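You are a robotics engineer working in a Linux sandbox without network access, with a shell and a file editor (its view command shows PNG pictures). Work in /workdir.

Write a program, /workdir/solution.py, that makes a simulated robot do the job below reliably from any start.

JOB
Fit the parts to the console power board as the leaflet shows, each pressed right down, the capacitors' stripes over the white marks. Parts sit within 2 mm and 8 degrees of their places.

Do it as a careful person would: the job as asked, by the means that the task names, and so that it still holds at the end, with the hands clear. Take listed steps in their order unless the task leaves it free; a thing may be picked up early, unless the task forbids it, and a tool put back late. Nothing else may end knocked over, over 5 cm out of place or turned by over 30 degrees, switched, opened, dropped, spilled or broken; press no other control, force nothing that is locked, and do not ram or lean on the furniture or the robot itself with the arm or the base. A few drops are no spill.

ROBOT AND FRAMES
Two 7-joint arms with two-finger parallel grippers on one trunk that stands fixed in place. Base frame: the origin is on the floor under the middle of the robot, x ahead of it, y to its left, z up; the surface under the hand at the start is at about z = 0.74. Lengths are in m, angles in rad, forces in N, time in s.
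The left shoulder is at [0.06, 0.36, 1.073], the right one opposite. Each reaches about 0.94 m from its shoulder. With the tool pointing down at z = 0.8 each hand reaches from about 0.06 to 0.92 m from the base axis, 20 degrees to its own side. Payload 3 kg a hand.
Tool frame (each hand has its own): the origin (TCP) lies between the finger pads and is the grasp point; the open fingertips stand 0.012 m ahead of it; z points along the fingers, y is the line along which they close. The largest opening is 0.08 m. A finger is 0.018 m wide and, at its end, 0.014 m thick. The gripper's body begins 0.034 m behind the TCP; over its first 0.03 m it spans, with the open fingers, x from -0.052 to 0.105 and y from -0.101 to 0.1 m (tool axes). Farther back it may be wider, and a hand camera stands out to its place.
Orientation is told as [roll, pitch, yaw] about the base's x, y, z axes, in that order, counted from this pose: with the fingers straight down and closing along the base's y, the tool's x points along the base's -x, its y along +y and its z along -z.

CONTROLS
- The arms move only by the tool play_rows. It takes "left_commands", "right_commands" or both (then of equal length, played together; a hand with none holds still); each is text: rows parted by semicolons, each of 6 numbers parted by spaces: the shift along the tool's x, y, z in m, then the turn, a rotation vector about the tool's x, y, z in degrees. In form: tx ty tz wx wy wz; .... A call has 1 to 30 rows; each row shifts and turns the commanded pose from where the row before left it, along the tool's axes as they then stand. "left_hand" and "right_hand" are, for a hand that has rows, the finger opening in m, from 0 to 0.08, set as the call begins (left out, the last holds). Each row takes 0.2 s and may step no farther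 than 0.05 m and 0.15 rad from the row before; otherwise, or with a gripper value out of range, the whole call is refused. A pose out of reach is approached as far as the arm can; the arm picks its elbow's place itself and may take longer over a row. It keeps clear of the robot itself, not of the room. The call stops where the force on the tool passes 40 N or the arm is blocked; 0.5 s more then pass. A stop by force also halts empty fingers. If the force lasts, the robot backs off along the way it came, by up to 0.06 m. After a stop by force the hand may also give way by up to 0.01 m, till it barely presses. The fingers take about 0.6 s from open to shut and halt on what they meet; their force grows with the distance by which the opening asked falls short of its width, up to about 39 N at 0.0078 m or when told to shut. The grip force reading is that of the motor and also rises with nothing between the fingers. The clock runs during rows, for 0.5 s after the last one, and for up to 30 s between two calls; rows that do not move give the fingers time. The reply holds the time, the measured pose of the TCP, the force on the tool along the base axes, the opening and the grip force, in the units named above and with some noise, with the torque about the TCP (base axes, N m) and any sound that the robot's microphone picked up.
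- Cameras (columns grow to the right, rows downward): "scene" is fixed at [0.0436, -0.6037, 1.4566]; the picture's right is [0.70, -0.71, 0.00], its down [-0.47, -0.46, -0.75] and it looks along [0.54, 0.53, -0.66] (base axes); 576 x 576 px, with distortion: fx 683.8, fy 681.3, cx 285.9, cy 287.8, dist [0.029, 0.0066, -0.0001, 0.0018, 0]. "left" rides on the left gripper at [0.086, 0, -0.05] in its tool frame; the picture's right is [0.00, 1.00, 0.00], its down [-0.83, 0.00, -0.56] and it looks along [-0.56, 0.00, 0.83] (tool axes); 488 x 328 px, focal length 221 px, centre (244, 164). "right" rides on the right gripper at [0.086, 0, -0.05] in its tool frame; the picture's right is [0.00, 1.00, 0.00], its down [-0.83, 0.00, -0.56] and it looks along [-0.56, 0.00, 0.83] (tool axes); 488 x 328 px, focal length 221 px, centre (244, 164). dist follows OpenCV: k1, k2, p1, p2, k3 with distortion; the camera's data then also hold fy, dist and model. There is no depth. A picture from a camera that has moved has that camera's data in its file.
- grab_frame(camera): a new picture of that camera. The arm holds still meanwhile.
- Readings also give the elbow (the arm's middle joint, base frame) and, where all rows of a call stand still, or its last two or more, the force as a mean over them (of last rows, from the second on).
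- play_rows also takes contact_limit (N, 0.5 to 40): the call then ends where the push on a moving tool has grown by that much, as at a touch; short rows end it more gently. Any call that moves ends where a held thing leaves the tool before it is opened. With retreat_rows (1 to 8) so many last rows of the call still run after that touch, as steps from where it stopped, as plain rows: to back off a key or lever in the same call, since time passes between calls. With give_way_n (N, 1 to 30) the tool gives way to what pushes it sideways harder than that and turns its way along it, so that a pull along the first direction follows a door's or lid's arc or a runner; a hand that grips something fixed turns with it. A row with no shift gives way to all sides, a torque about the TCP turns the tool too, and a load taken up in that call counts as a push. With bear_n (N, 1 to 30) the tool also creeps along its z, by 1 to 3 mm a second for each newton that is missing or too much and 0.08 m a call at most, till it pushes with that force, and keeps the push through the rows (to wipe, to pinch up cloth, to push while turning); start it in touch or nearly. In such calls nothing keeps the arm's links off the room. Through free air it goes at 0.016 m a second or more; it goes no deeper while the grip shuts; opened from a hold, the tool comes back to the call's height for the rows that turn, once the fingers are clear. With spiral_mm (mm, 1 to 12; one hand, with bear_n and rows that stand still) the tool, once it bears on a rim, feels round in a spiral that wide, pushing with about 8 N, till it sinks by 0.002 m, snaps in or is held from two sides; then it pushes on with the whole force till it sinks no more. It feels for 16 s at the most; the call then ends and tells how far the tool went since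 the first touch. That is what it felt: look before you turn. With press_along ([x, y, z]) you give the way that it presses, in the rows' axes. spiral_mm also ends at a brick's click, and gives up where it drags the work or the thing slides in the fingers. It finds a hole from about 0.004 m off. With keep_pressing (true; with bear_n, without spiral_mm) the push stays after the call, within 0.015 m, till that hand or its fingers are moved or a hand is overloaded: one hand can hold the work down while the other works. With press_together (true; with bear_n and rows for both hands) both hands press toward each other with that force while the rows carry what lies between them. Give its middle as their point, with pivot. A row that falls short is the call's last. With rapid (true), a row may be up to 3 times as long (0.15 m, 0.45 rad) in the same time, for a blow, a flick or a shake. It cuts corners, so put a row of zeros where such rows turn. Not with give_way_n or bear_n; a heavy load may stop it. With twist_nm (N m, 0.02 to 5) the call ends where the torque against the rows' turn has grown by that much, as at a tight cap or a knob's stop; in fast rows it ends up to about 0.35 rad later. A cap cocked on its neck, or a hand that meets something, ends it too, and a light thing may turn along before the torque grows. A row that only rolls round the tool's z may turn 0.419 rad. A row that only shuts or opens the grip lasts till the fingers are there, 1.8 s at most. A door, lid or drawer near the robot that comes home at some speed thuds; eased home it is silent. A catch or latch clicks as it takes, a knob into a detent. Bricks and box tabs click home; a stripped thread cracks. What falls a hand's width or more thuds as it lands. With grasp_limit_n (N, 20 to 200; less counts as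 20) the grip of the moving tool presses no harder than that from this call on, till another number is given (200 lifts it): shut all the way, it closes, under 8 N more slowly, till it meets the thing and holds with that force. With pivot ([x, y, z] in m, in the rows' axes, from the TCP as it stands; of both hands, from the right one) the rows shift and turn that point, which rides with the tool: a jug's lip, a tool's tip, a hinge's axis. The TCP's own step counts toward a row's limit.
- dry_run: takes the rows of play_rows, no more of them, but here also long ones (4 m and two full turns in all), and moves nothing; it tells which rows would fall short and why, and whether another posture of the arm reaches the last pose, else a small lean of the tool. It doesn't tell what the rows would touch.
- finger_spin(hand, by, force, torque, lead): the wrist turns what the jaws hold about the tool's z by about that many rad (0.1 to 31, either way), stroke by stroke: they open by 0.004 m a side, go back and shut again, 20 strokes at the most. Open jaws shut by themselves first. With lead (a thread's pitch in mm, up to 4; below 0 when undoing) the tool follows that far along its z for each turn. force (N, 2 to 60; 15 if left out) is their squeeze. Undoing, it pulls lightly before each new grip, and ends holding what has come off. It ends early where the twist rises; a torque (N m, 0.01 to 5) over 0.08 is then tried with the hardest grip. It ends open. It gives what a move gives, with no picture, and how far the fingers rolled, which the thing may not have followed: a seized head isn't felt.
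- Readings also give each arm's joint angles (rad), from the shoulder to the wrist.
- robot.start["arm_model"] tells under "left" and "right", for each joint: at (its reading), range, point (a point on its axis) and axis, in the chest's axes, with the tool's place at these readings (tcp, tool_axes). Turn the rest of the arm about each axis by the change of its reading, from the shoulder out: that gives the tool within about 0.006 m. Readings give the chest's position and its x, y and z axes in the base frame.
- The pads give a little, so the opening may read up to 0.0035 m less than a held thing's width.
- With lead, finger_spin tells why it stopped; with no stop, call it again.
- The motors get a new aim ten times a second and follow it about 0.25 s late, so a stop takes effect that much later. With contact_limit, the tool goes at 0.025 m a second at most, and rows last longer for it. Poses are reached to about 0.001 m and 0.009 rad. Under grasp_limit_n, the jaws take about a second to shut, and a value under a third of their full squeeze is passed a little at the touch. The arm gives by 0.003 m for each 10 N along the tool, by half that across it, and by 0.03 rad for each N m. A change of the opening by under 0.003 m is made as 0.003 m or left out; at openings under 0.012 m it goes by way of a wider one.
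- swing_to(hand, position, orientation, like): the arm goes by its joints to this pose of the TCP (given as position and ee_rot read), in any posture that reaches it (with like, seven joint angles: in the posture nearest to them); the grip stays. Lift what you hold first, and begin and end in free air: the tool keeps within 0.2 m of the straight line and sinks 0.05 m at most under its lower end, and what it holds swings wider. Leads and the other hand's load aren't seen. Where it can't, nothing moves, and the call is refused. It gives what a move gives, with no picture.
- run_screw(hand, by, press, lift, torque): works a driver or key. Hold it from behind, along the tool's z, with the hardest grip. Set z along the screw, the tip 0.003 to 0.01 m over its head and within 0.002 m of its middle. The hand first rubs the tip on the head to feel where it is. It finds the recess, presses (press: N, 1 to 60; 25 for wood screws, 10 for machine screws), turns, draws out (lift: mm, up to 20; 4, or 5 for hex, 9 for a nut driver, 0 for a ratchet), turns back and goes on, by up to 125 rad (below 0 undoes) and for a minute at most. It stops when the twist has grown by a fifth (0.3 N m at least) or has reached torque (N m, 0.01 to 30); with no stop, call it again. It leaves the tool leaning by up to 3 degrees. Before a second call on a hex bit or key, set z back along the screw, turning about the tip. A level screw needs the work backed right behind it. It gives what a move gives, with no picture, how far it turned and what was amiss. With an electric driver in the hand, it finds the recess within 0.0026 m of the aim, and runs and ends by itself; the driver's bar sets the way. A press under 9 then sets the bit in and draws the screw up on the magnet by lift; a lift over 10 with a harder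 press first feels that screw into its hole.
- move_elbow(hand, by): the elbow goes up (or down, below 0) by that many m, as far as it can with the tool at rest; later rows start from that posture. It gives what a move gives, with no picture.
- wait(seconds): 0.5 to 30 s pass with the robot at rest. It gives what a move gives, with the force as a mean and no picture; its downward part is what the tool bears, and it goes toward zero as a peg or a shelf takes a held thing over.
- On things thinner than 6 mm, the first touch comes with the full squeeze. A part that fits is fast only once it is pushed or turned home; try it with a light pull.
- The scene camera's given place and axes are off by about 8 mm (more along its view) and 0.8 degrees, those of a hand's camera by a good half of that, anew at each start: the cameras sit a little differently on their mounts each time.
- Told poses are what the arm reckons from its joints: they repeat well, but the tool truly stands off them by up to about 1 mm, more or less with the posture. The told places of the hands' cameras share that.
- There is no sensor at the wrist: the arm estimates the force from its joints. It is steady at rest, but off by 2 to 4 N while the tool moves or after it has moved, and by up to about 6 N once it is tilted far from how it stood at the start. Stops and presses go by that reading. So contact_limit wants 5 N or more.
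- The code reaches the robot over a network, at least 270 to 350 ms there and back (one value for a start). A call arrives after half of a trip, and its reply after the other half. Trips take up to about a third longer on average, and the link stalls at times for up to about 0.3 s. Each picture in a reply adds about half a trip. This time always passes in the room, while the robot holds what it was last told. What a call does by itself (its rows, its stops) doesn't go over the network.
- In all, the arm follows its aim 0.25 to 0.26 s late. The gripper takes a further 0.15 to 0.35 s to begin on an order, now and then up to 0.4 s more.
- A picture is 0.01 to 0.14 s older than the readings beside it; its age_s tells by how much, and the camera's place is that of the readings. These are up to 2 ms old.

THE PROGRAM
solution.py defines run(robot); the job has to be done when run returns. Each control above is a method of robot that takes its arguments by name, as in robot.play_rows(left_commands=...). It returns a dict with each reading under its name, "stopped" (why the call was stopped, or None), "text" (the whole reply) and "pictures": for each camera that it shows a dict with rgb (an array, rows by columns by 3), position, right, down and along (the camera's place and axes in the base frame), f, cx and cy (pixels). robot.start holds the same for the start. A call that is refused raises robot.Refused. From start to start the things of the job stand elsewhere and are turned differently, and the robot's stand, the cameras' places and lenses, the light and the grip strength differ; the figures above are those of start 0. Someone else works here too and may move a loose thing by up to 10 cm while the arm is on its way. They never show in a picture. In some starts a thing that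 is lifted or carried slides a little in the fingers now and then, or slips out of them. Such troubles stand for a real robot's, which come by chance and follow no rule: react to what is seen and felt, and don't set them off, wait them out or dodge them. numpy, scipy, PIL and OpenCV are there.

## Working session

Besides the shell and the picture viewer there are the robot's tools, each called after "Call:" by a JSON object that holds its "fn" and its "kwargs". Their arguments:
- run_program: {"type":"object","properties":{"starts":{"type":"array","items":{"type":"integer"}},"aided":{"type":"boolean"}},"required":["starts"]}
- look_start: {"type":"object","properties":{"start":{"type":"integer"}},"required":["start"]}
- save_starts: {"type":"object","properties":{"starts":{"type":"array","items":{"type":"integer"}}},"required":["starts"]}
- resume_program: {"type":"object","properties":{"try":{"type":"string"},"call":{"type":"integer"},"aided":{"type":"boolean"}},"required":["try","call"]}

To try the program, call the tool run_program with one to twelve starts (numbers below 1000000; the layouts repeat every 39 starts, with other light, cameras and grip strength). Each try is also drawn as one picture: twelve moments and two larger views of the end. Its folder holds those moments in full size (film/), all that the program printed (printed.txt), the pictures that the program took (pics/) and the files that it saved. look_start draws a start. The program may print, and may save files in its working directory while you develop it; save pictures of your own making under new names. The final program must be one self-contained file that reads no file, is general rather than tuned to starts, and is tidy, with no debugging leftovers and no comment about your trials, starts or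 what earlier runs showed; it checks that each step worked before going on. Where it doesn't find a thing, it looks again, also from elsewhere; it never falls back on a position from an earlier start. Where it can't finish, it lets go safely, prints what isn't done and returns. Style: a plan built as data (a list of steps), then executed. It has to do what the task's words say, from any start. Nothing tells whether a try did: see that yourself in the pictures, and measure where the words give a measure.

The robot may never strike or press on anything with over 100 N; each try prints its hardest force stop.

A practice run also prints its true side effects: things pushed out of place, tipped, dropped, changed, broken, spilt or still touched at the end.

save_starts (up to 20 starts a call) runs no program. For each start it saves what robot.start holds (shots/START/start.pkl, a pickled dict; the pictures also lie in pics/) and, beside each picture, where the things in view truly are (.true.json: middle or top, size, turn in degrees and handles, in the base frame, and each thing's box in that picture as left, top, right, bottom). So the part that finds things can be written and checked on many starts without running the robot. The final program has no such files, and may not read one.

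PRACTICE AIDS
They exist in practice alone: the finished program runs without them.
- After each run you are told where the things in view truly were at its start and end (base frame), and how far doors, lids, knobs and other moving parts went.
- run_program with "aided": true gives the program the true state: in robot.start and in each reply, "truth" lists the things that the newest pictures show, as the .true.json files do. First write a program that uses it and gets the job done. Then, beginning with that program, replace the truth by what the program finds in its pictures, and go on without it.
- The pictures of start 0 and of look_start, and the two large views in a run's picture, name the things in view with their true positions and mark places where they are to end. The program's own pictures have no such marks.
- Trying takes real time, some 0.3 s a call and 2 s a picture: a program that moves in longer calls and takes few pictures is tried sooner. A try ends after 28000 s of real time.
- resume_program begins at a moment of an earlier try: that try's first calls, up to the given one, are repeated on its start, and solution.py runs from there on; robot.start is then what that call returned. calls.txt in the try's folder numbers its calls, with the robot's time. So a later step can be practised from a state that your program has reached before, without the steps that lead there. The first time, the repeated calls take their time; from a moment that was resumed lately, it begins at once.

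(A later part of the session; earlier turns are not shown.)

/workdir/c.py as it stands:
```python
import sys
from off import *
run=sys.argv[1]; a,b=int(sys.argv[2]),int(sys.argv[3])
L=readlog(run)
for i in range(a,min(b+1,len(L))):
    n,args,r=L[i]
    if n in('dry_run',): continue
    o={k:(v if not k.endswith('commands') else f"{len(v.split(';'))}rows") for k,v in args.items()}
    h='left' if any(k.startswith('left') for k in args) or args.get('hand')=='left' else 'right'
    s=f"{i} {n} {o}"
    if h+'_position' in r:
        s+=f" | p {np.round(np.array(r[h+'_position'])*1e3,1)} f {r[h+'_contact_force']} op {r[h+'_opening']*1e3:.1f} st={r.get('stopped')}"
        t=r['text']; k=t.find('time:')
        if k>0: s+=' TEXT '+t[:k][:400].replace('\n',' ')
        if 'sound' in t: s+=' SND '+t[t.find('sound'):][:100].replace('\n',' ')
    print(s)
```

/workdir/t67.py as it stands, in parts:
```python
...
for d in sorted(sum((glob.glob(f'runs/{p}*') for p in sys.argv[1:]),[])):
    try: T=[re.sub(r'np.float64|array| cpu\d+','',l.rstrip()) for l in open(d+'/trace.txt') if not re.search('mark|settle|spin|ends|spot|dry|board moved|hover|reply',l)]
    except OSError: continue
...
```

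```bash
cd /workdir && export OMP_NUM_THREADS=1 OPENBLAS_NUM_THREADS=1 && grep -vE "mark|settle|spin|ends" runs/027_start72/trace.txt | awk -F'[][ ]' '$2>=478 && $2<=550' | sed -E 's/np.float64//g; s/array//g' | cut -c1-230; python3 c.py 027_start72 494 530 | cut -c1-330
```

```text
[481 808s cpu128]   measure [-3.85 -2.01  0.98] [ 0.85 -0.86 -2.02] 128 0.42
[481 808s cpu128] hand over [ 0.  0. 25.] [-1.  0.  0.] 0.94
[486 817s cpu128]   close in [ 0.26 -0.28  0.5 ]
[489 821s cpu128]   grip 15.1 of 16.0
[497 840s cpu129]   slide 0.8 [-2.42  0.43  1.32] [-0.09  2.06 -3.68] 0.49
[497 840s cpu129]   board moved [-0.24  0.05 -0.01] 4
[500 844s cpu129]   above [-0.02 -0.16  8.76]
[501 862s cpu129]   pressed [2.78 0.04 3.86] [-4.2  3.6  4.8]
[502 866s cpu129]   pressed again [ 7.18 -0.46 -2.14] [-3.1 -1.7 29.2]
[503 867s cpu129] TROUBLE the right arm fell short of its goal
[504 870s cpu130] inspect [185.  40. 120.] 5
[506 874s cpu130] TROUBLE the right arm fell short of its goal
[506 874s cpu131] inspect [185.  40. 120.] 5
[514 885s cpu133]   measure [  1.77  -6.39 -40.68] [-0.53  1.85  3.66] 75 0.23
[519 896s cpu133]   slide 6.1 [-4.83 -1.33  1.4 ] [  4.15  -4.9  -34.48] 0.29
[525 904s cpu134] board again [-22.7  30.    0.    0.    0.    0. ]
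[527 908s cpu134] TROUBLE the right arm fell short of its goal
[527 908s cpu140] set down 2.3 [  0. -75.   8.] ((-90.0), ([ 0.87,  0.  , -0.  ]))
[530 920s cpu140] TROUBLE the right arm fell short of its goal
[530 920s cpu145] set down 2.3 [  0. -75.   8.] ((-45.0), ([ 0.62,  0.62, -0.  ]))
[532 928s cpu145] TROUBLE the right arm fell short of its goal
[532 928s cpu151] set down 2.3 [  0. -75.   8.] ((180.0), ([-0.  , -0.87,  0.  ]))
[536 944s cpu151]    reply: stopped in row 5 (right hand): the force on the tool changed by as much as was asked; the commanded pose now l []
[548 974s cpu155]   spot [461.73 -54.1  755.75] 1 small capacitor [452.08 -65.22 756.61] 136 0.4 False
[548 974s cpu156]   spot [439.73 -80.1  755.75] 1 small capacitor [432.88 -99.37 757.22] 79 0.2 False
[548 974s cpu157]   spot [369.73 -54.09 755.75] 2 large capacitor [362.52 -55.75 757.64] 132 0.15 False
[548 974s cpu159]   spot [349.73 -74.09 755.75] 2 large capacitor [362.3  -63.07 764.1 ] 205 0.23 False
[548 974s cpu162]   spot [319.73 -30.09 755.75] 2 large capacitor [296.83 -40.41 762.53] 196 0.38 False
[548 974s cpu163] TROUBLE the part is not where it was
494 swing_to {'hand': 'left', 'position': [np.float64(0.5), np.float64(0.45), np.float64(1.01)], 'orientation': [0, 0, 0], 'like': [np.float64(-0.0519242765705913), np.float64(-0.22062711887438027), np.float64(-0.14723565963626553), np.float64(2.4835400556500677), np.float64(-0.04157682484681963), np.float64(0.877031539248181), 
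496 play_rows {'right_commands': '28rows'} | p [550.  -57.9 826.1] f [0.1, 1.9, -1.2] op 15.1 st=None
497 grab_frame {'camera': 'right'}
498 play_rows {'right_commands': '3rows'} | p [550.7 -57.2 815.7] f [-1.8, 1.4, -2.1] op 15.1 st=None
499 play_rows {'right_commands': '1rows'} | p [551.6 -58.2 816.8] f [-1.9, 2.2, -1.2] op 15.1 st=None
500 play_rows {'right_commands': '4rows', 'contact_limit': 7.0} | p [551.4 -57.9 799.4] f [-1.0, 1.5, -1.5] op 15.1 st=None
501 play_rows {'right_commands': '3rows', 'bear_n': 25.0, 'spiral_mm': 4, 'press_along': [np.float64(-0.0), np.float64(-0.0), np.float64(1.0)]} | p [554.2 -57.7 794.5] f [-4.2, 3.6, 4.8] op 15.1 st=None
502 play_rows {'right_commands': '15rows', 'bear_n': 30.0, 'press_along': [np.float64(-0.020998456534033816), np.float64(0.006998399402800938), np.float64(0.9997550136053265)]} | p [558.6 -58.2 788.5] f [-3.1, -1.7, 29.2] op 15.1 st=None
503 play_rows {'right_commands': '5rows'} | p [555.3 -58.4 808.3] f [-0.4, 2.1, -1.4] op 15.1 st=None
504 play_rows {'right_commands': '6rows'} | p [556.1 -58.7 860.1] f [-0.6, -0.6, -0.3] op 15.4 st=None
506 play_rows {'right_commands': '11rows'} | p [ 517.2 -188.2  886.4] f [2.7, 2.8, -1.5] op 17.5 st=None
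508 play_rows {'right_commands': '2rows'} | p [ 517.8 -187.5  883.3] f [6.5, 3.5, 9.0] op 17.3 st=None
510 play_rows {'left_commands': '17rows', 'left_hand': 0.08} | p [536.9 -85.5 866.2] f [0.0, 4.0, 1.4] op 79.9 st=None
511 grab_frame {'camera': 'left'}
513 play_rows {'right_commands': '13rows'} | p [ 514.  -189.7  877.7] f [-0.5, -0.7, -2.6] op 15.1 st=None
514 grab_frame {'camera': 'left'}
516 play_rows {'left_commands': '17rows', 'left_hand': 0.08} | p [ 499.5  450.3 1009.5] f [-0.5, -1.2, -0.1] op 79.9 st=None
518 play_rows {'right_commands': '10rows'} | p [549.9 -59.8 824.9] f [-1.3, -0.6, 0.5] op 15.1 st=None
519 grab_frame {'camera': 'right'}
521 play_rows {'right_commands': '14rows'} | p [502.2   2.9 898. ] f [-1.1, 0.5, -1.2] op 15.1 st=None
522 grab_frame {'camera': 'right'}
524 play_rows {'right_commands': '10rows'} | p [502.2  17.1 898.3] f [-0.2, 0.9, -1.1] op 15.1 st=None
525 grab_frame {'camera': 'right'}
527 play_rows {'right_commands': '5rows'} | p [579.7 -37.2 824.1] f [-1.6, 0.1, -1.1] op 15.1 st=None
529 play_rows {'right_commands': '15rows'} | p [398.   -2.1 816.4] f [-0.9, -0.7, -1.6] op 15.1 st=None
530 play_rows {'right_commands': '4rows'} | p [398.2  -2.3 793.9] f [-4.1, -0.8, 18.1] op 15.1 st=None
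```

```bash
cd /workdir && ls && wc -l src/*.py && cat src/85_fitter.py
```

```text
__pycache__
bd.py
build.sh
c.py
c2.py
core.py
devlib.py
ds.py
e.sh
ed.py
gb.py
harness.py
mk
mkx.py
mock.py
mon.sh
mt.sh
o1.txt
o2.txt
off.py
pics
pv.py
rp.py
rt.sh
runs
shots
sk.py
solution.py
src
st.py
start0
sv.py
t1.py
t10.py
t11.py
t12.py
t13.py
t14.py
t15.py
t16.py
t17.py
t18.py
t19.py
t2.py
t20.py
t21.py
t22.py
t23.py
t24.py
t25.py
t26.py
t27.py
t3.py
t30.py
t31.py
t32.py
t33.py
t34.py
t35.py
t36.py
t37.py
t38.py
t39.py
t4.py
t40.py
t41.py
t42.py
t43.py
t44.py
t45.py
t46.py
t47.py
t48.py
t49.py
t5.py
t50.py
t51.py
t52.py
t53.py
t54.py
t55.py
t56.py
t57.py
t58.py
t59.py
t6.py
t60.py
t61.py
t62.py
t63.py
t64.py
t65.py
t66.py
t67.py
t68.py
t7.py
t8.py
t9.py
tr.sh
truth.py
v
viewparts.py
x1.py
x2.py
x3.py
x4.py
x5.py
xb.py
xr.py
    22 src/00_head.py
    68 src/10_geom.py
   200 src/20_models.py
   201 src/30_board.py
   233 src/40_fit.py
   153 src/50_search.py
    98 src/60_solids.py
   249 src/65_arms.py
   395 src/70_bench.py
   398 src/75_grasps.py
   212 src/80_work.py
   446 src/85_fitter.py
    29 src/99_run.py
  2704 total


# ------------------------------------------------------------------------- handling the parts

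TOUCH = 7.0                 # N, the least push that the arms tell from their own noise
PRESS = 25.0                # N, to push a part home
GIVE = 0.15 * MM            # by which an arm yields to each newton across its tool
PULL = 4.5 * MM             # of lift, which pulls with about 13 N on a part that does not follow
HOVER = 36 * MM             # of a part's underside over the board, before it goes down
SHADE = 0.45                # how much darker than usual a part may show under a hand
MOST_MOVES = 30             # for one footprint
MOST_SURVEYS = 4            # of the whole table, for one footprint
MOST_MISSES = 4             # with one hold on a part
PALM_SHAPE = Shape(box(21, 101, (-140, -34), "other"))


def in_hand(arm, view):
    """A view in the frame of the tool that holds a part, with that hand hiding what it covers."""
    view = replace(view, camera=inverse(arm.tool) @ view.camera, dim=SHADE)
    fingers, window = finger_shape(arm.opening), (0, 0, *view.hidden.shape[::-1])
    labels = draw(fingers, inverse(view.camera), view.lens, window)[0]
    jaws = np.array([0] + [material == "black" for material in fingers.materials], np.uint8)[labels]
    view.ground = GROUNDS.index("jaw") * cv2.dilate(jaws, np.ones((3, 3), np.uint8))
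    if view.hand != arm.hand:
        palm = draw(PALM_SHAPE, inverse(view.camera), view.lens, window)[1]
        view.hidden = np.max([view.hidden, palm, finger_nearness(view, np.eye(4), arm.opening)], 0)
    return view


def grip_freedom(load):
    """How a part may sit between two flat pads: options for fitting it in the tool frame."""
    spin = 15 if KINDS[load.name].round else 0.5
    return {"axes": frame(load.pose[:3, 2], np.cross(Y, load.pose[:3, 2])), "spread": (4, 2, 4, 0.5, 3, spin)}


def refitted_in_hand(load, views, tilts):
    """A held part as the views show it, which may have swung between the pads by about one of these angles."""
    def swung(angle):
        return replace(load, pose=pose(rotation=turn(Y, angle)) @ load.pose)

    options = [fitted_part(swung(angle), views, **grip_freedom(swung(angle))) for angle in tilts]
    return max(options, key=lambda part: part.gain - 0.5 * angle_between(part.pose, load.pose))


def held_grasp(arm):
    return Grasp(inverse(arm.load.pose), round(arm.span + 0.8 * MM, 4), 1.0)


class Fitter(Worker):
    """Takes the parts from the table, turns them over between the hands and presses them into the board."""

    def __init__(self, robot):
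        super().__init__(robot)
        self.detours = 0            # how often a part was laid down again on the way to the present footprint
        self.surveys = 0            # how often the table was searched for its part

    def fit(self, place):
        """Work towards one footprint, move by move, until its part is home."""
        self.detours = self.setbacks = self.surveys = 0
        self.bench.fumbles = []
        for arm in self.arms:
            arm.mishaps = []
        for _ in range(MOST_MOVES):
            try:
                self.advance(Planner(self.bench, self.arms, place, SET_DOWN_COST * (1 + self.detours)))
            except Trouble as trouble:
                trace("TROUBLE", trouble)  # DBG
                self.setbacks += 1
                self.errand[0].mishaps.append(self.errand[1])
                for arm in self.arms:
                    arm.misses += 1
                self.recover()
            if place in self.bench.fitted:
                return
            if self.surveys >= MOST_SURVEYS and not self.bench.candidates(PLACES[place][0]) and not any(arm.load for arm in self.arms):
                raise Trouble(f"the {PLACES[place][0]} for {place} is nowhere to be seen")
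        raise Trouble(f"the {PLACES[place][0]} did not go into {place}")

    def advance(self, planner):
        """Make the move that the state of the hands calls for."""
        arm = next((arm for arm in self.arms if arm.load), None)
        if arm is None:
            parts, litter = self.bench.candidates(planner.name), self.bench.near(self.bench.seat(planner.place)[:3, 3])
            if self.rig.missing:
                return self.search_round()
            if litter and self.setbacks % 4 < 3:
                return self.clear_away(litter[0], planner)
            return self.fetch(planner, parts) if parts else self.search_table(planner.name)
        if arm.load.name == planner.name and arm.misses < MOST_MISSES:
            if seatings(self.bench, arm, planner.place, [held_grasp(arm)], 0.3 * MM):
                return self.insert(arm, planner.place)
            taker = self.rig.other(arm)
            cost, giving, taking = best_pair([held_grasp(arm)], planner.finals[taker.hand], 1.8 * MM)
            meeting = meeting_pose(self.bench, arm, giving, taker, taking) if cost < planner.detour + 1.5 else None
            if meeting is not None:
                return self.hand_over(arm, meeting, taking, planner.finals[taker.hand])
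        return self.set_down(arm, planner)

    def nearest_arm(self, point):
        return self.rig.arms["left" if point[1] > 0 else "right"]

    def search_round(self):
        """Look for a part round the point at which it went missing."""
        bench, (name, point), self.rig.missing = self.bench, self.rig.missing, None
        point, known = np.r_[point[:2], bench.tray[2, 3]], len(bench.candidates(name))
        trace("search round", name, point * 1e3)  # DBG
        views = self.look_around(self.nearest_arm(point), point, 0, (0.22, 0.28), 3)
        keep("search", views, bench=bench, name=name, point=point)  # DBG
        centre = apply(inverse(bench.tray), point)[:2]
        bench.discover(views, centre, (0.16, 0.16))
        if len(bench.candidates(name)) <= known:
            bench.comb(name, views, centre, (0.085, 0.085))

    def search_table(self, name):
        """Map the whole table anew, each time from other sides, and comb it for a part that does not show."""
        bench, self.surveys = self.bench, self.surveys + 1
        trace("search table", name)  # DBG
        views = [view for arm in self.arms for view in self.survey(arm, (0, 40, -40)[self.surveys % 3])]
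        bench.locate_leaflet(views)
        bench.locate_tray(views)
        views = [bench.backdrop(view) for view in views]
        views += self.look_around(self.nearest_arm(bench.board[:3, 3]), bench.board[:3, 3], 90 * (self.surveys % 2), (0.22, 0.28))
        keep("survey", views, bench=bench, name=name)  # DBG
        bench.loose = []
        bench.discover(views, *TABLE_REGION)
        for region in ((apply(inverse(bench.tray), bench.board[:3, 3])[:2], BOARD_HALF + 15 * MM), TABLE_REGION):
            if not bench.candidates(name):
                bench.comb(name, views, *region)

    def fetch(self, planner, parts):
        """Have a close look at the handiest of these parts, then pick it up or make room for that."""
        (_, arm, grasp), part = min(((planner.choose(part), part) for part in parts), key=lambda option: option[0][0])
        point = part.middle
        yaw = yaw_and_lean(part.pose @ grasp.pose)[0] if grasp else 0
        views = self.look_around(arm or self.nearest_arm(point), point, yaw, (0.135, 0.18, 0.24))
        keep("review", views, before=part, bench=self.bench)  # DBG
        known = len(self.bench.candidates(planner.name))
        part = self.bench.review(views, part)
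        if part is None:
            if len(self.bench.candidates(planner.name)) < known:
                self.rig.missing = planner.name, point
            raise Trouble("the part is not where it was")
        cost, arm, grasp = planner.choose(part)
        trace("fetch", planner.place, round(cost, 1), arm and arm.hand, grasp and (grasp.pose[:3, 3] * 1e3, grasp.pose[:3, 2], round(grasp.hold, 2), grasp.opening))  # DBG
        if cost > planner.detour + 3.5:
            cost, arm, grasp = min((cost, arm, grasp), planner.snatch(part), key=lambda option: option[0])
            trace("  or", round(cost, 1), grasp and (grasp.rough, yaw_and_lean(part.pose @ grasp.pose), grasp.width, grasp.opening))  # DBG
            effort, *way = planner.push(part)
            trace("  push would cost", round(effort, 1))  # DBG
            if effort < cost:
                return self.push(part, *way)
        if grasp is not None:
            return self.pick(arm, part, grasp)
        neighbours = [other for other in self.bench.near(part.middle) if other.name != part.name]
        if neighbours and planner.detour:
            return self.clear_away(neighbours[self.setbacks % len(neighbours)], planner)
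        raise Trouble(f"the {part.name} cannot be got at")

    def clear_away(self, part, planner):
        """Fetch a part that lies in the way; unless it is the one that is wanted, the next move lays it aside."""
        place = next(place for place, (kind, _) in PLACES.items() if kind == part.name)
        trace("clear away", part.name, part.middle * 1e3)  # DBG
        self.fetch(planner if part.name == planner.name else Planner(self.bench, self.arms, place, 0.0), [part])

    def pick(self, arm, part, grasp):
        rig, bench = self.rig, self.bench
        self.go(arm, part.pose @ grasp.pose @ pose(-APPROACH * Z), grasp.opening)
        view = replace(bench.backdrop(rig.look(arm)), dim=SHADE)
        if not part.planted and bench.best_views([view], part.middle):
            fresh = fitted_part(part, [view], spread=(3, 3, 0.3, 0.5, 0.5, 5), stages=(2, 1, 1, 0, 0))
            keep("hover", [view], before=part, after=fresh)  # DBG
            trace("  hover", (fresh.middle - part.middle) * 1e3, round(angle_between(fresh.pose, part.pose), 1), round(fresh.gain), round(fresh.share, 2))  # DBG
            if fresh.share > 0.4 * part.share and np.linalg.norm(fresh.middle - part.middle) < 4 * MM:
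                part.pose = fresh.pose
            elif not arm.bad_luck(arm.tool):
                raise Trouble("the part has moved")
        goal = part.pose @ grasp.pose
        try:
            self.close_in(arm, goal)
            slack = arm.force
            self.take_hold(arm, part, grasp)
            self.draw_out(arm, slack)
        except Trouble:
            bench.fumbles.append(goal)
            self.let_go(arm, grasp.opening)
            raise
        bench.loose.remove(part)
        arm.misses += MOST_MISSES * grasp.rough
        rig.slide(arm, shifted(arm.aim, 0.055 * Z))

    def draw_out(self, arm, slack):
        """Ease a part off the table; if its pins stick in a pad, work them loose by twisting under a light pull."""
        start = shifted(arm.aim, GIVE * np.clip((arm.force - slack) * (1, 1, 0), -20, 20))
        upright = (start @ arm.load.pose)[2, 2] > 0.9
        for _ in range(12):
            goal = shifted(start, (arm.tool[2, 3] + PULL - start[2, 3]) * Z)
            self.rig.play(arm, [between(arm.aim, goal, 0.5), goal, goal])
            trace("  draw out", arm.force - slack, round((goal[2, 3] - arm.tool[2, 3]) * 1e3, 1), round((goal[2, 3] - start[2, 3]) * 1e3, 1))  # DBG
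            if goal[2, 3] - arm.tool[2, 3] < 0.55 * PULL or arm.force[2] - slack[2] > -6:
                return
            if not upright:
                break
            axis = apply(goal, arm.load.middle)
            angles = ((8, 16, 16, 8, 0, -8, -16, -16, -8, 0) * 3)
            self.rig.play(arm, [pose(axis - turn(Z, angle) @ axis, turn(Z, angle)) @ goal for angle in angles])
            arm.misses = 1
        raise Trouble("the part is stuck")

    def close_in(self, arm, goal):
        """Bring open fingers round a part, feeling for anything in their way."""
        self.rig.slide(arm, goal @ pose(-24 * MM * Z))
        self.rig.settle(arm, goal @ pose(-24 * MM * Z))
        reply = self.rig.play(arm, straight(arm.aim, goal, 0.005), contact_limit=TOUCH)
        trace("  close in", to_vector(inverse(goal) @ arm.tool)[:3] * 1e3)  # DBG
        if not reply["stopped"]:
            self.rig.settle(arm, goal)
        if distance(arm.tool, goal) > 2.5 * MM:
            raise Trouble("the fingers met something on their way")

    def take_hold(self, arm, part, grasp):
        """Shut the fingers and make sure that the part is between them."""
        self.rig.grip(arm, 0.0)
        trace("  grip", round(arm.opening * 1e3, 1), "of", grasp.width * 1e3)  # DBG
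        if not (0.45 if grasp.rough else 0.6) * grasp.width - 1 * MM < arm.opening < grasp.width + 3 * MM:
            raise Trouble("the fingers did not meet the part")
        x, _, z = (inverse(arm.tool) @ part.pose @ grasp.pose)[:3, 3]
        arm.load = replace(part, pose=pose((x, 0, z)) @ inverse(grasp.pose), planted=False)
        arm.span, arm.misses = arm.opening, int(arm.opening > grasp.width + 2 * MM)

    def let_go(self, arm, opening):
        """Open the fingers this far and draw them back."""
        arm.load = None
        self.rig.grip(arm, opening)
        self.rig.slide(arm, arm.aim @ pose(-APPROACH * Z))

    def measure(self, arm, before, views):
        """Bring what was known of a held part up to date from views in its holder's frame."""
        part = refitted_in_hand(before, views, (0, 20, -20))
        if not part.credible:
            guesses = [replace(before, pose=shifted(before.pose, 7 * MM * way)) for way in (X, -X, Z, -Z)]
            part = max([part] + [refitted_in_hand(guess, views, (0, 30, -30)) for guess in guesses], key=lambda part: part.gain)
        arm.load = best_way_round(part, views, **grip_freedom(part))
        part = arm.load  # DBG
        trace("  measure", to_vector(part.pose @ inverse(before.pose))[3:] * 57.3, (part.middle - before.middle) * 1e3, round(part.gain), round(part.share, 2))  # DBG
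        keep("measure", views, before=before, after=part, tool=arm.tool, opening=arm.opening, hand=arm.hand)  # DBG

    def hand_over(self, giver, meeting, taking, choices):
        """Pass a part to the other hand, which takes it from its top."""
        rig, taker = self.rig, self.rig.other(giver)
        trace("meet", apply(inverse(self.bench.tray), (meeting @ taking.pose)[:3, 3]) * 1e3)  # DBG
        self.go(giver, meeting @ inverse(giver.load.pose))
        ready = meeting @ taking.pose @ pose(-APPROACH * Z)
        asides = [ready @ pose((0, side * 0.045, -0.01)) for side in (1, -1)]
        room = gaps(HAND_BODY + finger_solids(OPEN), asides, giver.solids().at(giver.tool) + self.bench.obstacles(), 0.06)
        sights = [[pose(point) for point in np.linspace(apply(T, CAMERA_PLACE), meeting[:3, 3], 12)] for T in asides]
        sights = [gaps(solid(1, 1, 1), line, HAND_BODY.at(giver.tool), 0.012).min() for line in sights]
        views = []
        for stop in (asides[np.argmax(np.minimum(room, 0.02) + 0.5 * np.array(sights) + 0.1 * room)], ready):
            self.travel(taker, stop, taking.opening)
            views.append(in_hand(giver, rig.look(taker, False)))
        self.measure(giver, giver.load, views)
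        part_pose = giver.tool @ giver.load.pose
        choices = [grasp for grasp in choices if angle_between(part_pose @ grasp.pose, taker.aim) < 50]
        _, _, taking = best_pair([held_grasp(giver)], within_reach(taker, choices, part_pose), 1.2 * MM)
        if taking is None:
            raise Trouble("the part sits otherwise in the fingers than was planned")
        goal = part_pose @ taking.pose
        trace("hand over", taking.pose[:3, 3] * 1e3, taking.pose[:3, 1], round(taking.hold, 2))  # DBG
        self.travel(taker, goal @ pose(-APPROACH * Z), taking.opening)
        try:
            self.close_in(taker, goal)
            self.take_hold(taker, replace(giver.load, pose=part_pose), taking)
        except Trouble:
            self.let_go(taker, taking.opening)
            raise
        self.let_go(giver, max(giver.span + 8 * MM, NARROWEST))

    def inspect(self, arm):
        """Show a held part to the other hand's camera from two sides, and from more while it is in doubt."""
        viewer, side, before = self.rig.other(arm), arm.side, arm.load
        height = KINDS[before.name].size[2] * MM
        rotation, sight = turn(X, 52 * side) @ pointing(-75 * side), turn(X, 40 * side) @ -Z
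        turns = [turn(X, -50 * side) @ pointing(yaw * side) for yaw in (-40, 40, 140, 95, -90)]
        for spot, _ in handling_spots(self.bench, before.name):
            point = spot + 0.12 * Z
            post = pose(point - (0.105 + 0.7 * height) * sight - rotation @ CAMERA_PLACE, rotation)
            stances = [pose(point - R @ apply(before.pose, 0.3 * height * Z), R) for R in turns]
            stances = [T for T in stances if arm.strain_at(T) < 0.8 and gaps(arm.solids(), T, self.bench.obstacles())[0] > 8 * MM]
            if len(stances) > 2 and viewer.strain_at(post) < 0.8 and gaps(viewer.solids(), post, self.bench.obstacles())[0] > 8 * MM:
                break
        else:
            raise Trouble("there is no room to look at the part")
        trace("inspect", apply(inverse(self.bench.tray), point) * 1e3, len(stances))  # DBG
        self.go(arm, stances[0])
        self.travel(viewer, post, OPEN)
        views = [in_hand(arm, self.rig.look(viewer, False))]
        for stance in stances[1:]:
            if (path := self.route(arm, stance)) is not None:
                self.rig.move(arm, path)
                views.append(in_hand(arm, self.rig.look(viewer, False)))
                self.measure(arm, before, views)
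                if min(arm.load.end_lead, arm.load.spin_lead) >= SURE and arm.load.credible:
                    return

    def has_slid(self, arm, view):
        """Whether the holder's own picture shows the part elsewhere in the fingers than it is thought to be."""
        own, load = in_hand(arm, view), arm.load
        part = refitted_in_hand(load, [own], (0,))
        before, after = (own.project(apply(T, KINDS[load.name].shape.corners))[0] for T in (load.pose, part.pose))
        shift = np.linalg.norm(np.mean(after - before, 0))
        keep("slide", [own], before=load, after=part, tool=arm.tool)  # DBG
        trace("  slide", round(shift, 1), (part.middle - load.middle) * 1e3, to_vector(part.pose @ inverse(load.pose))[3:] * 57.3, round(part.share, 2))  # DBG
        return shift > 5.5 or angle_between(part.pose, load.pose) > 7 or not part.credible

    def insert(self, arm, place):
        """Set the held part on its footprint and press it home."""
        rig, bench = self.rig, self.bench
        checked = arm.misses > 0 or arm.load.spin_lead < SURE
        if checked:
            self.inspect(arm)
        ways = seatings(bench, arm, place, [held_grasp(arm)], 0.3 * MM)
        if not ways:
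            raise Trouble("the part sits otherwise in the fingers than was planned")
        grasp, seat = ways[0]
        seat, hover = inverse(bench.board) @ seat, shifted(seat @ grasp.pose, HOVER * Z)
        self.go(arm, hover)
        view = rig.look(arm, False)
        if self.has_slid(arm, view) and not checked:
            raise Trouble("the part has slid in the fingers")
        if not self.track_board(arm, view):
            self.find_board_again(arm)
            self.go(arm, shifted(bench.board @ seat @ grasp.pose, HOVER * Z))
        if not self.press_home(arm, bench.board @ seat @ grasp.pose):
            rig.slide(arm, shifted(arm.aim, HOVER * Z))
            raise Trouble("the pins did not find their holes")
        bench.fitted.append(place)
        self.let_go(arm, grasp.opening)
        view = rig.look(arm)
        self.track_board(arm, view)
        keep("seated", [view], before=Part(PLACES[place][0], bench.board @ seat), bench=bench)  # DBG
        trace("FITTED", place)  # DBG

    def press_home(self, arm, goal):
        """Lower the held part until the tool is at its goal, feeling for the holes; tell whether it went in."""
        rig = self.rig
        rig.slide(arm, shifted(goal, 26 * MM * Z))
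        rig.settle(arm, shifted(goal, 26 * MM * Z))
        if not rig.play(arm, straight(arm.aim, shifted(goal, 9 * MM * Z), 0.005), contact_limit=TOUCH)["stopped"]:
            rig.settle(arm, shifted(goal, 8.5 * MM * Z))
        trace("  above", (arm.tool[:3, 3] - goal[:3, 3]) * 1e3)  # DBG
        if arm.tool[2, 3] - goal[2, 3] > 14 * MM:
            return False
        reply = rig.play(arm, [arm.aim] * 3, bear_n=PRESS, spiral_mm=4, press_along=list(-arm.aim[2, :3]))
        trace("  pressed", (arm.tool[:3, 3] - goal[:3, 3]) * 1e3, arm.force)  # DBG
        *aside, above = arm.tool[:3, 3] - goal[:3, 3]
        if "snap" not in reply["text"] and above < 5 * MM and np.hypot(*aside) < 3.5 * MM:
            reply = rig.play(arm, [arm.aim] * 15, bear_n=PRESS + 5, press_along=list(-arm.aim[2, :3]))
            trace("  pressed again", (arm.tool[:3, 3] - goal[:3, 3]) * 1e3, arm.force)  # DBG
        deep = arm.tool[2, 3] - goal[2, 3] < 1 * MM and distance(arm.tool, goal) < 4 * MM
        return "snap" in reply["text"] or (deep and not self.has_slid(arm, rig.look(arm, False)))

    def track_board(self, arm, view):
        """Follow the board in a view that the held part may partly block; False if it is not where it was."""
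        view = self.bench.backdrop(view)
        if arm.load:
            local = inverse(view.camera) @ arm.tool @ arm.load.pose
            held = draw(KINDS[arm.load.name].shape, local, view.lens, (0, 0, *view.hidden.shape[::-1]))[1]
            view.hidden = np.maximum(view.hidden, held)
        keep("footprint", [view], bench=self.bench)  # DBG
        return self.bench.track_board(view)

    def find_board_again(self, arm):
        """Look at the board from higher up, and follow it if it has been moved."""
        bench, before = self.bench, self.bench.board
        views = [self.look_from(arm, viewpoint(before[:3, 3], 0.22, pointing(yaw, 10))) for yaw in (30, -30)]
        views = [view for view in views if view]
        if views:
            bench.locate_board(views)
            trace("board again", to_vector(inverse(before) @ bench.board) * 1e3)  # DBG
            keep("board", views, bench=bench, old=before)  # DBG
            if distance(before, bench.board) < 3 * MM and angle_between(before, bench.board) < 1.5:
                bench.board = before

    def set_down(self, arm, planner):
        """Lay the held part on a free patch of the mat, turned so that it is easy to take again."""
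        bench, load = self.bench, arm.load
        body, obstacles, middle = part_solids(load.name), bench.obstacles(), KINDS[load.name].middle
        spots = [(u, v) for v in (-0.1, -0.075, -0.03, 0.02) for u in np.arange(-0.29, 0.3, 0.029)]
        spots = [apply(bench.tray, (*spot, 0)) for spot in sorted(spots, key=lambda spot: -spot[1] + 0.3 * abs(spot[0]))]
        spots = [spot for spot in spots if gaps(solid(34, 34, (1, 60), round=True), pose(spot), obstacles)[0] > 0]
        options = []
        for spot, pitch, yaw in itertools.product(spots[:10:2], resting_pitches(load), (0, 90, -90, 45, -45, 180)):
            lying = pose(rotation=pointing(yaw, pitch)) @ load.pose
            for limit in (50, 40, 30, 20):
                held = pose(rotation=pointing(yaw, np.clip(pitch, -limit, limit)))
                goal, rest = (shifted(T, spot - (*apply(posed, middle)[:2], body.at(posed).extent(Z)[0]))
                              for T, posed in ((held, held @ load.pose), (lying, lying)))
                hand = HAND_BODY + finger_solids(min(arm.span + 16 * MM, OPEN), arm.span)
                if gaps(hand, shifted(goal, 2 * MM * Z), obstacles)[0] > 0 and gaps(HAND_BODY, goal, obstacles)[0] > 5 * MM:
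                    cost = 0.05 * max(0.0, abs(pitch) - limit) + arm.strain_at(goal) + 2 * arm.bad_luck(goal)
                    options += [(cost, goal, Part(load.name, rest, share=1.0))] if np.isfinite(cost) else []
                    break
        if not options:
            raise Trouble("there is no free place to lay the part")
        options = sorted(options, key=lambda option: option[0])[:8]
        if planner and load.name == planner.name:
            options.sort(key=lambda option: option[0] + planner.choose(option[2])[0])
        cost, goal, part = options[0]
        trace("set down", round(cost, 1), apply(inverse(bench.tray), part.middle) * 1e3, yaw_and_lean(goal))  # DBG
        self.go(arm, shifted(goal, 0.04 * Z))
        self.rig.slide(arm, shifted(goal, 0.012 * Z))
        self.rig.play(arm, straight(arm.aim, goal, 0.004) + [goal], contact_limit=TOUCH)
        bench.loose.append(part)
        self.detours += 1
        self.let_go(arm, min(arm.span + 16 * MM, OPEN))

    def push(self, part, arm, shove, shift):
        """Shove a part that the fingers cannot get round to a freer place."""
        trace("push", arm.hand, shift * 1e3, yaw_and_lean(shove.start), shove.opening, shove.drags)  # DBG
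        rig, start = self.rig, shove.start
        self.go(arm, start @ pose(-APPROACH * Z), shove.opening)
        try:
            self.close_in(arm, start)
            if shove.drags:
                rig.play(arm, straight(arm.aim, shifted(start, -8 * MM * Z), 0.002), contact_limit=TOUCH)
                trace("  on top", (arm.tool[:3, 3] - start[:3, 3]) * 1e3, arm.force)  # DBG
                rig.play(arm, [shifted(arm.tool, -1.5 * MM * Z)])
                trace("  bearing", (arm.tool[:3, 3] - start[:3, 3]) * 1e3, arm.force)  # DBG
            goal = shifted(arm.aim, shift * (1 + (not shove.drags) * 4 * MM / np.linalg.norm(shift)))
            rig.play(arm, straight(arm.aim, goal, 0.0012 if shove.drags else 0.003), contact_limit=TOUCH + 3)
            trace("  shoved", (arm.tool[:3, 3] - goal[:3, 3]) * 1e3, arm.force)  # DBG
            part.pose = shifted(part.pose, shift + (arm.tool[:3, 3] - goal[:3, 3]) * (1, 1, 0))
            rig.slide(arm, shifted(arm.aim, 8 * MM * Z) if shove.drags else between(arm.aim, start, 0.1))
        finally:
            rig.slide(arm, arm.aim @ pose(-APPROACH * Z))

    def stand_clear(self):
        """Lay down whatever a hand still holds, and take both hands away."""
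        for arm in self.arms:
            for _ in range(3):
                with suppress(Trouble):
                    if arm.load:
                        self.set_down(arm, None)
                self.recover()
        for arm in sorted(self.arms, key=lambda arm: -arm.tool[2, 3]):
            self.park(arm)
```

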